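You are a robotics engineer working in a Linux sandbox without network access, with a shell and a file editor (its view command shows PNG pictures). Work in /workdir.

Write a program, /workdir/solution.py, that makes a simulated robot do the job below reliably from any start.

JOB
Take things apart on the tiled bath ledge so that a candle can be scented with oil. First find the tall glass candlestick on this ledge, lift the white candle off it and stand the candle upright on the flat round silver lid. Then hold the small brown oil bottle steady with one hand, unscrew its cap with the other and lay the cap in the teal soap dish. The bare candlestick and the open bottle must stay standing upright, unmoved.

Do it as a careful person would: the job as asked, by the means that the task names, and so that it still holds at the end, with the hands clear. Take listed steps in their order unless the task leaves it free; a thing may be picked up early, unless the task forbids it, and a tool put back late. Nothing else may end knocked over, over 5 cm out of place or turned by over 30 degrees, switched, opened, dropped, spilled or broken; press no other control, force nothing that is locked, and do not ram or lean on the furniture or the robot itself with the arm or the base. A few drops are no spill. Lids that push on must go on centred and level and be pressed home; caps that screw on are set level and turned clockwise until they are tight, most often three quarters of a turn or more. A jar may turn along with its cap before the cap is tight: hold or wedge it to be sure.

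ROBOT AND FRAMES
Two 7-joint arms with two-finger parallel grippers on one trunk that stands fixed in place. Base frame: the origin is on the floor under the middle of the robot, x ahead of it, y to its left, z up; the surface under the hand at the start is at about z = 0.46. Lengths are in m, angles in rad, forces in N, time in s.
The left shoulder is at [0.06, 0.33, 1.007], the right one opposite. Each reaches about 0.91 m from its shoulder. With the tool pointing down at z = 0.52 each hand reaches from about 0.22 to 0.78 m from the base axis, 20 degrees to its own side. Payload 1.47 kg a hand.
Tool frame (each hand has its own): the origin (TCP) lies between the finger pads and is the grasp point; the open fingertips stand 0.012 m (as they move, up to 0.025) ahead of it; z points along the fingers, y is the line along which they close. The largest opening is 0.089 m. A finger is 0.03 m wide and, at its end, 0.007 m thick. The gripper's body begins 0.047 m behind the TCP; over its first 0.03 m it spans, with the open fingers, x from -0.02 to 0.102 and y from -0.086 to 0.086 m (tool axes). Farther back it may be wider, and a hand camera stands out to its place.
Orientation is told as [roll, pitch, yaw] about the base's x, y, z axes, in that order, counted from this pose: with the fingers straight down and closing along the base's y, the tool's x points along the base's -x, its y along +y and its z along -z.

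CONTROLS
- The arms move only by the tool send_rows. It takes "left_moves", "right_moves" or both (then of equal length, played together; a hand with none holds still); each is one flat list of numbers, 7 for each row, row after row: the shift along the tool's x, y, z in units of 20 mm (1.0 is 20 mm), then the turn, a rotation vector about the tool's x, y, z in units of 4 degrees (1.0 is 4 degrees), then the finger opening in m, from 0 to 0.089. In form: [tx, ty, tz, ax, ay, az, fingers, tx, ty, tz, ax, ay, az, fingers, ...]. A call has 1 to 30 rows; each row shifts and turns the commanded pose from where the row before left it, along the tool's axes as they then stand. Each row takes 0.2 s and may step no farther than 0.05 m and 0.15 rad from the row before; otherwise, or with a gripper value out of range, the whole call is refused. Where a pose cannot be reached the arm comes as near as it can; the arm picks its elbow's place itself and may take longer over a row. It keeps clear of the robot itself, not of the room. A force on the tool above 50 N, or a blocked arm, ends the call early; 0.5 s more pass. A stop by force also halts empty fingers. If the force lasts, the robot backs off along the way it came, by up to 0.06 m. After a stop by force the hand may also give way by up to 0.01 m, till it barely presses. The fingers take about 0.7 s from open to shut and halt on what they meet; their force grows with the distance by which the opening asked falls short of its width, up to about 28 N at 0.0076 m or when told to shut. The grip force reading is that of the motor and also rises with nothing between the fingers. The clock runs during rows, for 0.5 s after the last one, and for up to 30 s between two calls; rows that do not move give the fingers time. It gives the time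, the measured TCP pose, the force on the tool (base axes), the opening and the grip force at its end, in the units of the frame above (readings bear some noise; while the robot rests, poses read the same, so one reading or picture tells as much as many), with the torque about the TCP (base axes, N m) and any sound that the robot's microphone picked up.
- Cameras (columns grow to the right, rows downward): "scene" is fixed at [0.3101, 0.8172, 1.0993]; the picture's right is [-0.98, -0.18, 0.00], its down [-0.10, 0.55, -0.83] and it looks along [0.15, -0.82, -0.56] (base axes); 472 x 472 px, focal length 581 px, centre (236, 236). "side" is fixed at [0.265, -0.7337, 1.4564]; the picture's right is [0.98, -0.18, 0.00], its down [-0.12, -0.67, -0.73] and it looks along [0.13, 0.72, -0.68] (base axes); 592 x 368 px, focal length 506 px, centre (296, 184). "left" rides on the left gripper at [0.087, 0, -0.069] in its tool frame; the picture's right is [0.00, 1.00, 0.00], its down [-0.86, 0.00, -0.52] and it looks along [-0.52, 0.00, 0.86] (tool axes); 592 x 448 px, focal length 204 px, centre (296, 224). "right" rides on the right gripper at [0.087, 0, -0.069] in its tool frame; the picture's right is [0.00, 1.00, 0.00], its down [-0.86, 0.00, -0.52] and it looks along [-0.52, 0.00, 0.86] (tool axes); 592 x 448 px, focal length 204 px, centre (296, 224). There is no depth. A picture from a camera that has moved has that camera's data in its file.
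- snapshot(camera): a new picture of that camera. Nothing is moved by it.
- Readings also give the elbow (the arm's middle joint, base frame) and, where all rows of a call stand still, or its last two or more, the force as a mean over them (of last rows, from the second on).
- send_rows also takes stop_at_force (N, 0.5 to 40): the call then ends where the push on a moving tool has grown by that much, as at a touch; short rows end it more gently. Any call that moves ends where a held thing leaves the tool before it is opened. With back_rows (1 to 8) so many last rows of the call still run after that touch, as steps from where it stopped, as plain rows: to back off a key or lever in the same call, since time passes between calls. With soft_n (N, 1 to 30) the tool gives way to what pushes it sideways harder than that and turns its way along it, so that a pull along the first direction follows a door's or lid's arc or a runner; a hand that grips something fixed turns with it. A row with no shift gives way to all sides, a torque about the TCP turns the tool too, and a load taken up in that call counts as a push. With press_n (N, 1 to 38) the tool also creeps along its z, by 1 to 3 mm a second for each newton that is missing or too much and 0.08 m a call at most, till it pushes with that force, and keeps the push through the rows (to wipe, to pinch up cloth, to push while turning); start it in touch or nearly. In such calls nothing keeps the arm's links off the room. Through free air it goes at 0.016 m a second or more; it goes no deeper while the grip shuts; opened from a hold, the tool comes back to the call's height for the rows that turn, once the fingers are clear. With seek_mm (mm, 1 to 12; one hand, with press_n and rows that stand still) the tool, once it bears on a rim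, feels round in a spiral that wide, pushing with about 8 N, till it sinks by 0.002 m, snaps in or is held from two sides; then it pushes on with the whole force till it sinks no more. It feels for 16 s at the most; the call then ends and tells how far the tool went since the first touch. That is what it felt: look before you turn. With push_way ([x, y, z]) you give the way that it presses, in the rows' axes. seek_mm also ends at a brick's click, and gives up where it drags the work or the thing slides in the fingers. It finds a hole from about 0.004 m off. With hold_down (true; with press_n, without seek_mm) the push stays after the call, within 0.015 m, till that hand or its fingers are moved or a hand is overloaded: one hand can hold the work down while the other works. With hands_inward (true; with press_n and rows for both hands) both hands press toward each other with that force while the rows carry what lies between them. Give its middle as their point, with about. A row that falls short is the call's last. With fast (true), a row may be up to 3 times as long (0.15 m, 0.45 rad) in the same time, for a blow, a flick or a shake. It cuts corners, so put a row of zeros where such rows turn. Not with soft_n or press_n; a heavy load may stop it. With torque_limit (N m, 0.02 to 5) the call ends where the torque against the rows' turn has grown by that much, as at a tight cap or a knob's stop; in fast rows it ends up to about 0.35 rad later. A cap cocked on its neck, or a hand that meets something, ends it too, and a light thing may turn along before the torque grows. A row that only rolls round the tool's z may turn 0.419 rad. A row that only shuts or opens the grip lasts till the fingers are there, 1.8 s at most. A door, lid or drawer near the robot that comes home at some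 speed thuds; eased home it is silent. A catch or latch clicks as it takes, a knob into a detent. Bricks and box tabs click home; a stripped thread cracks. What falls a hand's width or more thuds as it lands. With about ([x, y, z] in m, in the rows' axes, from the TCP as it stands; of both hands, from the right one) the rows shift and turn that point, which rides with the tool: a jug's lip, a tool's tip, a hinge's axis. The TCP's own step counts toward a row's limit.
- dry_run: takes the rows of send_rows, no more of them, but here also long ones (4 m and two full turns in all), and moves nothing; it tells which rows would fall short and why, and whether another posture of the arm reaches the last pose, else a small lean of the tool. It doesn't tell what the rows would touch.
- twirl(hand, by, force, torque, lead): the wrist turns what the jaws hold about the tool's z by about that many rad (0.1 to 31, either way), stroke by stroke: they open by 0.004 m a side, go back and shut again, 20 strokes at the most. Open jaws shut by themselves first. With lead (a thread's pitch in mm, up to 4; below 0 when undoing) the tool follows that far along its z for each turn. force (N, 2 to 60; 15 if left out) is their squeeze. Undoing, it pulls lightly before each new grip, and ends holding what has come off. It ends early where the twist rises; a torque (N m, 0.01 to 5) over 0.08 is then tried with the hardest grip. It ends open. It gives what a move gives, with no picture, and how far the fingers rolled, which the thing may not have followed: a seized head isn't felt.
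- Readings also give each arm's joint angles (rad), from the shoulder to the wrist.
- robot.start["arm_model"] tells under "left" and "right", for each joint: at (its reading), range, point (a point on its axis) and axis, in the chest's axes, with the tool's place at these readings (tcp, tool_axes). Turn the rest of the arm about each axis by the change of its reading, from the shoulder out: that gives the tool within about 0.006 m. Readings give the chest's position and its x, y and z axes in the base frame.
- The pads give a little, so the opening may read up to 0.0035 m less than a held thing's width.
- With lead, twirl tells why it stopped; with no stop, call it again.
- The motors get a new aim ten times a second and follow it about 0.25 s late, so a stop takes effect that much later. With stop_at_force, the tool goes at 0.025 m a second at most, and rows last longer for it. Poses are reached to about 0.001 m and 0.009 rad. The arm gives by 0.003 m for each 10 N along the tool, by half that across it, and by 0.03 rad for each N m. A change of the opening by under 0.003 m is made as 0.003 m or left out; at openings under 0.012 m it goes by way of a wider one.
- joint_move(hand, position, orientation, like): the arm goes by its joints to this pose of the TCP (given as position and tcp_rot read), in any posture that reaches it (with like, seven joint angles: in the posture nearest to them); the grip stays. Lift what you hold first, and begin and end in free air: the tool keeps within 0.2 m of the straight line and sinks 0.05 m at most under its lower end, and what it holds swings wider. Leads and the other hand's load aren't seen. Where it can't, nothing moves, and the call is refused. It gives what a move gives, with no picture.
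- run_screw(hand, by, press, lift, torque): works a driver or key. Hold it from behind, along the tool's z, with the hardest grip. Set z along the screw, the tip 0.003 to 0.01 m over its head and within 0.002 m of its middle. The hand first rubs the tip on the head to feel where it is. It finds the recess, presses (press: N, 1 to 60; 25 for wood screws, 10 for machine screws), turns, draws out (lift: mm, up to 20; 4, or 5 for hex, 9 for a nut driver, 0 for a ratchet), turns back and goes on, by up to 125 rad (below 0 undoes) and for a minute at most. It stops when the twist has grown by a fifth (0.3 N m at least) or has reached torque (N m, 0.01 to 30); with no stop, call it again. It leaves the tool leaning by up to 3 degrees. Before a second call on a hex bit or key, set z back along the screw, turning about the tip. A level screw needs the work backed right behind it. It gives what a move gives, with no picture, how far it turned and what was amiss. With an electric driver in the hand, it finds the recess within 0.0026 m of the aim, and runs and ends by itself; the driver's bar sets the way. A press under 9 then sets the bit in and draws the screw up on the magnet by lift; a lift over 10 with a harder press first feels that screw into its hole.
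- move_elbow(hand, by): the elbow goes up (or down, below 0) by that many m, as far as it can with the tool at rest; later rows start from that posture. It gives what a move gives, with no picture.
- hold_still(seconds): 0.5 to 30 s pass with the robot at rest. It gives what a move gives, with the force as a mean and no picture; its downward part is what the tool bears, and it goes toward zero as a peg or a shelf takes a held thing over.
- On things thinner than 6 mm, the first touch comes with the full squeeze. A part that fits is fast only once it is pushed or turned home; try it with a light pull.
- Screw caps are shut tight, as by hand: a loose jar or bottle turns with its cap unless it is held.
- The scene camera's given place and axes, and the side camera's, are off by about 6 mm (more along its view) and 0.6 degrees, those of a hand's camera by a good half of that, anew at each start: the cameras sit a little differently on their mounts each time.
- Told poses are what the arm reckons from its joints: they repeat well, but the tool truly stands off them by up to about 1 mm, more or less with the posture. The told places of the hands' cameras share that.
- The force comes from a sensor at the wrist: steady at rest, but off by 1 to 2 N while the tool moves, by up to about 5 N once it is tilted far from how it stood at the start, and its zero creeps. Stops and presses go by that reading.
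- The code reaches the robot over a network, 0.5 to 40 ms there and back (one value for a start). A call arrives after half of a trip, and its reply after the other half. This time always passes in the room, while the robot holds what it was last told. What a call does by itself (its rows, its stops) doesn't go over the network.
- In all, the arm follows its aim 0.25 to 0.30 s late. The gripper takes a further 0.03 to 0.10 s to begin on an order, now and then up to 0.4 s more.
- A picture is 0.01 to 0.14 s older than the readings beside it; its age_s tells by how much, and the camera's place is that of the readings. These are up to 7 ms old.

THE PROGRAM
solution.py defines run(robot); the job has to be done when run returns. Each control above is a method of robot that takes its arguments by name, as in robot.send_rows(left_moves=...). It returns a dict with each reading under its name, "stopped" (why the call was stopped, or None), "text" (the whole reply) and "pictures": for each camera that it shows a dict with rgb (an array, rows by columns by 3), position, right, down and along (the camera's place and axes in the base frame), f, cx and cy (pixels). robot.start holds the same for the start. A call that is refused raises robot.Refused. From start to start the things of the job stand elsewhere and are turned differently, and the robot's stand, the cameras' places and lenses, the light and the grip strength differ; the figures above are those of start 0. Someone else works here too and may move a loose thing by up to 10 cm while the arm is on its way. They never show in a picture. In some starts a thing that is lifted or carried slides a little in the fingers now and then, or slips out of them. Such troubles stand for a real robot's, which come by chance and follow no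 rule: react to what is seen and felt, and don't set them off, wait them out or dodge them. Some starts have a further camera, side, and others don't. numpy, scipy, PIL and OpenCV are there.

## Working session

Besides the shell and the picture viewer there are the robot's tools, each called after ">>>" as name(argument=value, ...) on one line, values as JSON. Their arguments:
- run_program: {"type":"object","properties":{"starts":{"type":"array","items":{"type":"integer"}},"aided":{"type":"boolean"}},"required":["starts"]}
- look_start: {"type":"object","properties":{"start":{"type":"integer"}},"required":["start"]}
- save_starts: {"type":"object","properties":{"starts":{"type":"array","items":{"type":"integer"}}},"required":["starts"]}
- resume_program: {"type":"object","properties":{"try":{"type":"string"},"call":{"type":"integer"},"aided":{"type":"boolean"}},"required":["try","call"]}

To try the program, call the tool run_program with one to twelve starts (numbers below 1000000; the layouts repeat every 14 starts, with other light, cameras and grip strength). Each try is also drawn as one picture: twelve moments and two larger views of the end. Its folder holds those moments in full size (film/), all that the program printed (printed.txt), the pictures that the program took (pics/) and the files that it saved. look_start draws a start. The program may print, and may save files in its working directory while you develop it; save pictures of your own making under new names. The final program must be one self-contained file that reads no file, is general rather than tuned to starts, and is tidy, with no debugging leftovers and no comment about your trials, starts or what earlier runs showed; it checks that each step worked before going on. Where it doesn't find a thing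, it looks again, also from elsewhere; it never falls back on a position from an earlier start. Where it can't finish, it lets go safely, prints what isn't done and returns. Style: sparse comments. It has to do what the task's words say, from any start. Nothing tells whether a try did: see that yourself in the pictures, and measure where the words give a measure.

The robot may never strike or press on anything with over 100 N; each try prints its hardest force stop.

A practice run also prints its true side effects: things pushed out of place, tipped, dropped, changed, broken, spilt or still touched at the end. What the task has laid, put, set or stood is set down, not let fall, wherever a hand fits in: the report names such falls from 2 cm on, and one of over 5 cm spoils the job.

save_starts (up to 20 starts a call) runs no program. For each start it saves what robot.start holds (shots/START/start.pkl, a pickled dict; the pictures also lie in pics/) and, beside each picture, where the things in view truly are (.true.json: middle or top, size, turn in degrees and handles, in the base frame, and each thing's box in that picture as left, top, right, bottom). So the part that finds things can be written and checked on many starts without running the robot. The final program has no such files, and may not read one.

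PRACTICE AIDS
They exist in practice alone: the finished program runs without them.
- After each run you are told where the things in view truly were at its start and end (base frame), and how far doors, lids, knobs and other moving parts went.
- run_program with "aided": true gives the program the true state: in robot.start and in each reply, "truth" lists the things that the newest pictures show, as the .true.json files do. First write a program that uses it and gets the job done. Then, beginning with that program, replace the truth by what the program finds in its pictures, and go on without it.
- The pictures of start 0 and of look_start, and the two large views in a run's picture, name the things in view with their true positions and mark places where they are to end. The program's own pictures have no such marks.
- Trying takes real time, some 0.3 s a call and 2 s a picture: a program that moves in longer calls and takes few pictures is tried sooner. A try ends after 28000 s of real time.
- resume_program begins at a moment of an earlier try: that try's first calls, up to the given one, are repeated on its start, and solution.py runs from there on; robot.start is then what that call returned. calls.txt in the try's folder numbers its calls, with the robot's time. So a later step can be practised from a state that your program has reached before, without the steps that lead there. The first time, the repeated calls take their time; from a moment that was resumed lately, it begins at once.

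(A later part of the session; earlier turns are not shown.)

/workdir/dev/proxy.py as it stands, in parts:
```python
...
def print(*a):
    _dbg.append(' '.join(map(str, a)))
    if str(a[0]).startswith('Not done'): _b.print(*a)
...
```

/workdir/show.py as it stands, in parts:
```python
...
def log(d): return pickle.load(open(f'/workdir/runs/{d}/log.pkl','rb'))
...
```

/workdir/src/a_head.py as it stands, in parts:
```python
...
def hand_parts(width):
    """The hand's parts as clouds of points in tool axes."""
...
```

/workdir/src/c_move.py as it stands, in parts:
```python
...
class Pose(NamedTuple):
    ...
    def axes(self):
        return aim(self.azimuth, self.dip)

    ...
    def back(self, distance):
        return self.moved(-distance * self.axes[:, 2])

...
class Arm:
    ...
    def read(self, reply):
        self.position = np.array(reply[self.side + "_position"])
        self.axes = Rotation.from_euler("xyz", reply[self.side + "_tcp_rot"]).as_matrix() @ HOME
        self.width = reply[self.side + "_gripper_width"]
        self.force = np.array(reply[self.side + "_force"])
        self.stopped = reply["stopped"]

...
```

```bash
cd /workdir; for s in 0 1 3 4 5 6 8 2; do echo "== $s"; cut -c1-150 runs/010_start$s/dbg.txt | sed 's/stopped in row.*//; s/Pose(position=array//'; done | grep -v "^spot candle"; python3 show.py "
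table('010_start0',78,99);table('010_start3',73,99)"
```

```text
== 0
candle plan 0.05459881858031226 ([ 0.5329, -0.0187,  0.675 ]), azimuth=-40, dip=55)
candle width 0.0508
spot lid [0.6602 0.1894 0.472 ] [0.6579 0.1913 0.472 ]
spot lid [0.6579 0.1913 0.472 ] [0.658  0.1916 0.472 ]
touch 
spot bottle [0.5115 0.1392 0.543 ] [0.5107 0.1419 0.543 ]
bottle plan 0.02885866486521556 ([0.5049, 0.137 , 0.4965]), azimuth=40, dip=18)
spot bottle [0.5107 0.1419 0.543 ] [0.5103 0.1419 0.543 ]
spot bottle [0.5103 0.1419 0.543 ] [0.5099 0.1415 0.543 ]
bottle width 0.0315
spot bottle [0.5099 0.1415 0.543 ] [0.5102 0.1407 0.543 ]
cap plan 0.04520244348964012 40 90
spot bottle [0.5102 0.1407 0.543 ] [0.5097 0.1411 0.543 ]
cap width 0.0235 [ 0.5 -0.3  0.2]
pull [-1.1  3.1  2.4] [2.1 0.7 1.1] 0.0235
Not done: the left hand did not get where it should: out of reach
== 1
candle plan 0.04682578048555838 ([ 0.6055, -0.1187,  0.675 ]), azimuth=-105, dip=40)
candle width 0.05
spot lid [0.6931 0.1558 0.472 ] [0.6917 0.1553 0.472 ]
spot lid [0.6917 0.1553 0.472 ] [0.6915 0.155  0.472 ]
touch 
spot bottle [0.5444 0.1054 0.543 ] [0.5443 0.1081 0.543 ]
bottle plan 0.04700000000000001 ([0.5374, 0.1049, 0.4965]), azimuth=25, dip=18)
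spot bottle [0.5443 0.1081 0.543 ] [0.5445 0.1079 0.543 ]
spot bottle [0.5445 0.1079 0.543 ] [0.5455 0.1071 0.543 ]
bottle width 0.0311
spot bottle [0.5455 0.1071 0.543 ] [0.6546 0.1814 0.543 ]
cap plan 0.0031999999999999494 10 90
spot bottle [0.6546 0.1814 0.543 ] None
Not done: lost the bottle
== 3
candle plan 0.05371388767863235 ([ 0.5162, -0.0355,  0.675 ]), azimuth=-40, dip=55)
candle width 0.0512
spot lid [0.6927 0.157  0.472 ] [0.6925 0.1564 0.472 ]
spot lid [0.6925 0.1564 0.472 ] [0.6925 0.1563 0.472 ]
touch 
spot bottle [0.544  0.1073 0.543 ] [0.5438 0.1075 0.543 ]
bottle plan 0.0365185261631194 ([0.5362, 0.1075, 0.4965]), azimuth=0, dip=18)
spot bottle [0.5438 0.1075 0.543 ] [0.5436 0.1074 0.543 ]
spot bottle [0.5436 0.1074 0.543 ] [0.5438 0.1069 0.543 ]
bottle width 0.0308
spot bottle [0.5438 0.1069 0.543 ] [0.5436 0.1091 0.543 ]
cap plan 0.04337678506109816 20 90
spot bottle [0.5436 0.1091 0.543 ] [0.5437 0.1089 0.543 ]
cap width 0.0236 [ 0.5 -1.5  0.9]
Not done: the left hand did not get where it should: 
== 4
candle plan 0.04020836952251142 ([ 0.6658, -0.1595,  0.675 ]), azimuth=-80, dip=30)
candle width 0.0508
spot lid [0.6959 0.1549 0.472 ] None
Not done: lost the lid
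== 5
candle plan 0.050406558055293094 ([0.6202, 0.0464, 0.675 ]), azimuth=-40, dip=45)
candle width 0.0503
spot lid [0.6933 0.1553 0.472 ] [0.6934 0.1548 0.472 ]
spot lid [0.6934 0.1548 0.472 ] [0.6933 0.1546 0.472 ]
touch 
spot bottle [0.5449 0.1051 0.543 ] [0.5453 0.1058 0.543 ]
bottle plan 0.028402795887263688 ([0.5381, 0.1032, 0.4965]), azimuth=20, dip=18)
spot bottle [0.5453 0.1058 0.543 ] [0.5453 0.1059 0.543 ]
spot bottle [0.5453 0.1059 0.543 ] [0.545  0.1054 0.543 ]
bottle width 0.0316
spot bottle [0.545  0.1054 0.543 ] [0.657  0.1799 0.543 ]
cap plan 0.0031999999999999494 10 90
spot bottle [0.657  0.1799 0.543 ] None
Not done: lost the bottle
== 6
candle plan 0.015145440463143707 ([ 0.6891, -0.199 ,  0.675 ]), azimuth=-70, dip=30)
candle width 0.0504
spot lid [0.7254 0.1209 0.472 ] None
Not done: lost the lid
== 8
candle plan 0.0546 ([ 0.7067, -0.0442,  0.675 ]), azimuth=-70, dip=60)
candle width 0.0508
spot lid [0.6944 0.2252 0.472 ] [0.6942 0.2266 0.472 ]
spot lid [0.6942 0.2266 0.472 ] [0.6942 0.2266 0.472 ]
touch 
spot bottle [0.5459 0.1756 0.543 ] [0.5456 0.1765 0.543 ]
bottle plan 0.0401581713310661 ([0.5387, 0.1733, 0.4965]), azimuth=25, dip=18)
spot bottle [0.5456 0.1765 0.543 ] [0.5453 0.1762 0.543 ]
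spot bottle [0.5453 0.1762 0.543 ] [0.5459 0.1758 0.543 ]
bottle width 0.0312
spot bottle [0.5459 0.1758 0.543 ] [0.5455 0.1754 0.543 ]
cap plan 0.04700000000000001 10 90
spot bottle [0.5455 0.1754 0.543 ] [0.5453 0.1761 0.543 ]
cap width 0.0232 [0.  0.8 0.1]
pull [-1.3  2.5  0.5] [-0.6  2.5 -1.1] 0.0232
cap width 0.0232 [-0.2  0.5  0.4]
pull [-2.5  2.3  3. ] [-0.6  2.7  0.2] 0.0232
pull more [ 1.4  3.  -5.6]
cap width 0.0236 [-0.1  3.3  1.2]
pull [-1.4  3.   6.2] [-1.6  2.4  8.1] 0.0236
pull more [1.2 2.5 1.8]
Not done: the left hand did not get where it should: 
== 2
candle plan 0.03163137084822128 ([ 0.6495, -0.1556,  0.675 ]), azimuth=-95, dip=40)
candle width 0.0511
spot lid [0.6912 0.1559 0.472 ] [0.6921 0.1565 0.472 ]
spot lid [0.6921 0.1565 0.472 ] [0.692  0.1564 0.472 ]
touch 
spot bottle [0.5428 0.1056 0.543 ] [0.543  0.1063 0.543 ]
bottle plan 0.04563790970160068 ([0.5362, 0.1031, 0.4965]), azimuth=25, dip=18)
spot bottle [0.543  0.1063 0.543 ] [0.5436 0.1052 0.543 ]
spot bottle [0.5436 0.1052 0.543 ] [0.5435 0.1048 0.543 ]
bottle width 0.0312
spot bottle [0.5435 0.1048 0.543 ] [0.5232 0.1112 0.543 ]
cap plan 0.04700000000000001 10 90
spot bottle [0.5232 0.1112 0.543 ] [0.5428 0.1047 0.543 ]
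cap width 0.0232 [0.1 0.5 0.1]
pull [1.3 0.5 4.7] [ 2.2 -1.3  2.3] 0.0232
cap width 0.0232 [ 0.3 -1.5 -0.1]
pull [ 1.4 -2.3 -1.7] [ 2.8 -2.7 -3.8] 0.0232
cap width 0.0236 [ 0.4 -2.1  0.1]
pull [ 0.3 -3.5 -0.1] [ 4.  -1.   5.8] 0.0236
pull more [ 3.1 -3.7 -7.2]
cap width 0.0232 [ 0.   1.5 -0.1]
pull [ 0.7 -1.9  2. ] [ 0.2 -3.3  0.7] 0.0232
pull more [ 1.7 -4.6 -7.2]
cap width 0.0232 [ 0.5 -1.2 -0.3]
pull [ 2.3 -1.3 -0.4] [ 2.9 -1.9 -0.7] 0.0232
pull more [ 2.9 -1.4 -1. ]
dish plan 0.046877583894486846 ([0.5696, 0.2551, 0.496 ]), azimuth=65, dip=90)
dish [0.5696 0.2551 0.468 ] (array([0.5695, 0.2533, 0.468 ]), np.float64(33.690075183144906))
dish (array([0.5752, 0.2771, 0.468 ]), np.float64(167.24248286864295))
touch 
78 send l 99.3 [0.5098, 0.1411, 0.5542] w 0.0235 27.4 F [-1.1, 3.1, 2.4] q [-2.0, -1.3, 2.4, 1.9, 1.5, 0.7, 1.2] 
79 send l 100.1 [0.5102, 0.14, 0.5541] w 0.0235 27.4 F [0.8, 2.1, 1.2] q [-2.0, -1.3, 2.4, 1.8, 1.5, 0.7, 1.3] 
80 hold l 101.2 [0.5103, 0.1401, 0.5541] w 0.0235 27.7 F [2.1, 0.7, 1.1] q [-2.0, -1.3, 2.4, 1.9, 1.5, 0.7, 1.2] 
81 send l 101.9 [0.5101, 0.1405, 0.5541] w 0.0235 27.4 F [2.6, -0.7, 2.4] q [-2.0, -1.3, 2.4, 1.8, 1.4, 0.7, 1.3] 
82 send l 102.9 [0.508, 0.1472, 0.5526] w 0.0355 0.0 F [1.4, 4.2, 2.6] q [-1.9, -1.3, 2.4, 1.8, 1.4, 0.7, 1.4] 
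83 send l 105.7 [0.51, 0.1356, 0.5533] w 0.0355 0.1 F [0.1, -0.4, 0.0] q [-2.0, -1.3, 2.4, 1.8, 1.4, 0.7, 0.3] 
73 send l 94.3 [0.5436, 0.1092, 0.553] w 0.036 0.2 F [0.1, -0.3, 0.3] q [-2.0, -1.3, 2.4, 1.7, 1.3, 0.7, 0.0] 
74 hold l 95.3 [0.5434, 0.1092, 0.553] w 0.036 0.1 F [0.0, -0.1, 0.3] q [-2.0, -1.3, 2.4, 1.7, 1.3, 0.7, 0.0] 
75 snap left
76 send l 96.2 [0.5434, 0.1092, 0.553] w 0.036 0.1 F [0.1, -0.2, 0.4] q [-2.0, -1.3, 2.4, 1.7, 1.3, 0.7, 0.0] 
77 send l 97.4 [0.5447, 0.1082, 0.5532] w 0.0236 27.8 F [0.5, -1.5, 0.9] q [-2.0, -1.3, 2.4, 1.7, 1.3, 0.7, 0.0] 
78 send l 99.1 [0.5433, 0.1084, 0.5536] w 0.0236 27.9 F [0.9, -1.7, 1.3] q [-2.0, -1.3, 2.4, 1.7, 1.3, 0.7, 0.5] stopped in row 6 (left hand): the arm was blocked 
```

```bash
cd /workdir; python3 show.py "
ims=[]
for s in (1,5,4,6):
    L=[o for n,k,o in log(f'010_start{s}') if n=='snapshot']
    ims.append(np.array(L[-1]['pictures']['left']['rgb'],np.uint8))
cv2.imwrite('o.png',np.vstack([np.hstack(ims[:2]),np.hstack(ims[2:])])[...,::-1])"
```

```text
(no output)
```

View /workdir/o.png

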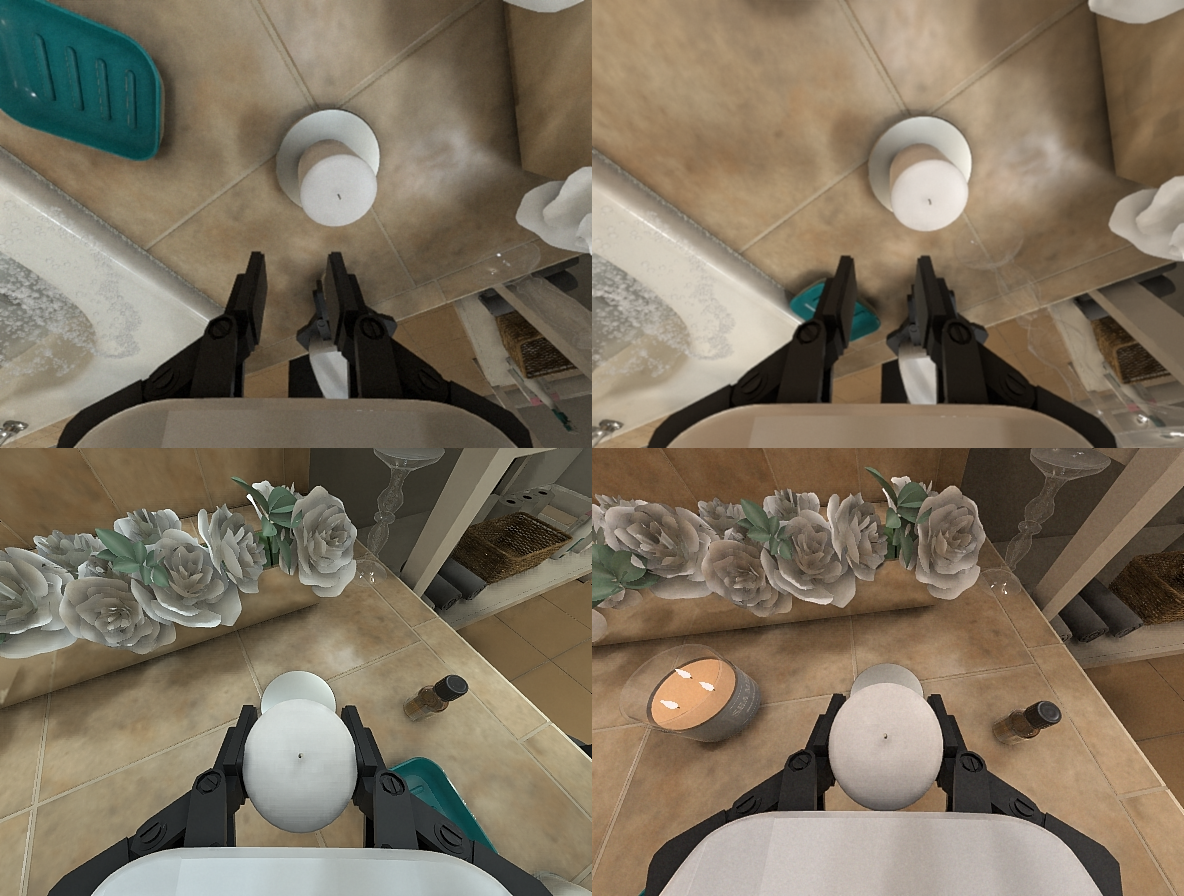

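```bash
cd /workdir; cat >> show.py <<'E'
E
python3 - <<'E'
from show import *
np.set_printoptions(precision=4,suppress=True,linewidth=200)
for d in ['009_start7']+[f'010_start{s}' for s in (0,1,2,3,4,5,6,8)]:
    out=[]
    for i,(n,k,o) in enumerate(log(d)):
        if n=='send_rows' and .045<o['left_gripper_width']<.058:
            for t in o['truth']:
                if t['name']=='pillar candle' and t['centre'][2]<.8:
                    e=np.array(t['centre'])-o['left_position']; out.append((round(float(np.hypot(*e[:2]))*1e3),round(e[2]*1e3)))
    print(d,out)
for n,k,o in log('010_start3'):
    if n=='dry_run': print(o.get('text'), list(o))
E
cat > t_hands.py <<'E'
import glob
exec(''.join(open(f).read() for f in sorted(glob.glob('src/*.py'))))
from scipy.spatial import cKDTree
def cloud(p,w): return p.position+np.concatenate(hand_parts(w))@p.axes.T
for rd,back in((18,.008),(16,.014)):
  T=cKDTree(cloud(Pose(np.array([0,0,.494]),0,rd).back(back),.031))
  for dip in(90,100,110):
    print(rd,back,dip,[(a,round(T.query(cloud(Pose(np.array([0,0,.540+.016*abs(np.sin(np.radians(dip-90)))]),a,dip).back(.013),.03))[0].min()*1e3)) for a in range(-60,181,15)])
E
python3 t_hands.py
```

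```text
009_start7 [(2, -9), (2, -9), (3, -10), (3, -14), (3, -14), (3, -16), (3, -16)]
010_start0 [(1, -9), (0, -8), (0, -9), (1, -9), (1, -9), (1, -9), (1, -8), (0, -8)]
010_start1 [(2, -9), (2, -9), (2, -9), (2, -9), (2, -9), (3, -9), (2, -9), (2, -9)]
010_start2 [(1, -10), (1, -9), (2, -10), (2, -19), (2, -19), (2, -18), (2, -18)]
010_start3 [(1, -9), (1, -9), (1, -10), (1, -10), (1, -10), (0, -15), (0, -15), (0, -15)]
010_start4 [(3, -10), (3, -9), (3, -9), (3, -13)]
010_start5 [(2, -9), (3, -9), (2, -10), (2, -10), (3, -10), (3, -10), (3, -10), (2, -10)]
010_start6 [(5, -10), (5, -10), (5, -10), (5, -9)]
010_start8 [(1, -9), (0, -8), (0, -9), (0, -14), (0, -15), (1, -14), (1, -14), (1, -14)]
every row is in reach ['stopped', 'text', 'every row is in reach', 'truth', 'pictures']
every row is in reach ['stopped', 'text', 'every row is in reach', 'truth', 'pictures']
every row is in reach ['stopped', 'text', 'every row is in reach', 'truth', 'pictures']
18 0.008 90 [(-60, 3), (-45, 2), (-30, 6), (-15, 9), (0, 10), (15, 9), (30, 6), (45, 2), (60, 3), (75, 2), (90, 1), (105, 2), (120, 2), (135, 1), (150, 5), (165, 1), (180, 2)]
18 0.008 100 [(-60, 5), (-45, 9), (-30, 14), (-15, 16), (0, 17), (15, 16), (30, 14), (45, 9), (60, 5), (75, 3), (90, 2), (105, 1), (120, 1), (135, 1), (150, 3), (165, 3), (180, 3)]
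18 0.008 110 [(-60, 10), (-45, 13), (-30, 16), (-15, 19), (0, 21), (15, 19), (30, 16), (45, 13), (60, 10), (75, 2), (90, 1), (105, 2), (120, 2), (135, 1), (150, 2), (165, 2), (180, 2)]
16 0.014 90 [(-60, 2), (-45, 6), (-30, 11), (-15, 11), (0, 13), (15, 11), (30, 11), (45, 6), (60, 2), (75, 2), (90, 3), (105, 1), (120, 2), (135, 2), (150, 6), (165, 4), (180, 2)]
16 0.014 100 [(-60, 5), (-45, 15), (-30, 16), (-15, 17), (0, 17), (15, 17), (30, 16), (45, 15), (60, 5), (75, 5), (90, 3), (105, 1), (120, 2), (135, 2), (150, 3), (165, 3), (180, 1)]
16 0.014 110 [(-60, 14), (-45, 15), (-30, 17), (-15, 19), (0, 20), (15, 19), (30, 17), (45, 15), (60, 14), (75, 3), (90, 2), (105, 2), (120, 3), (135, 2), (150, 2), (165, 1), (180, 2)]
```

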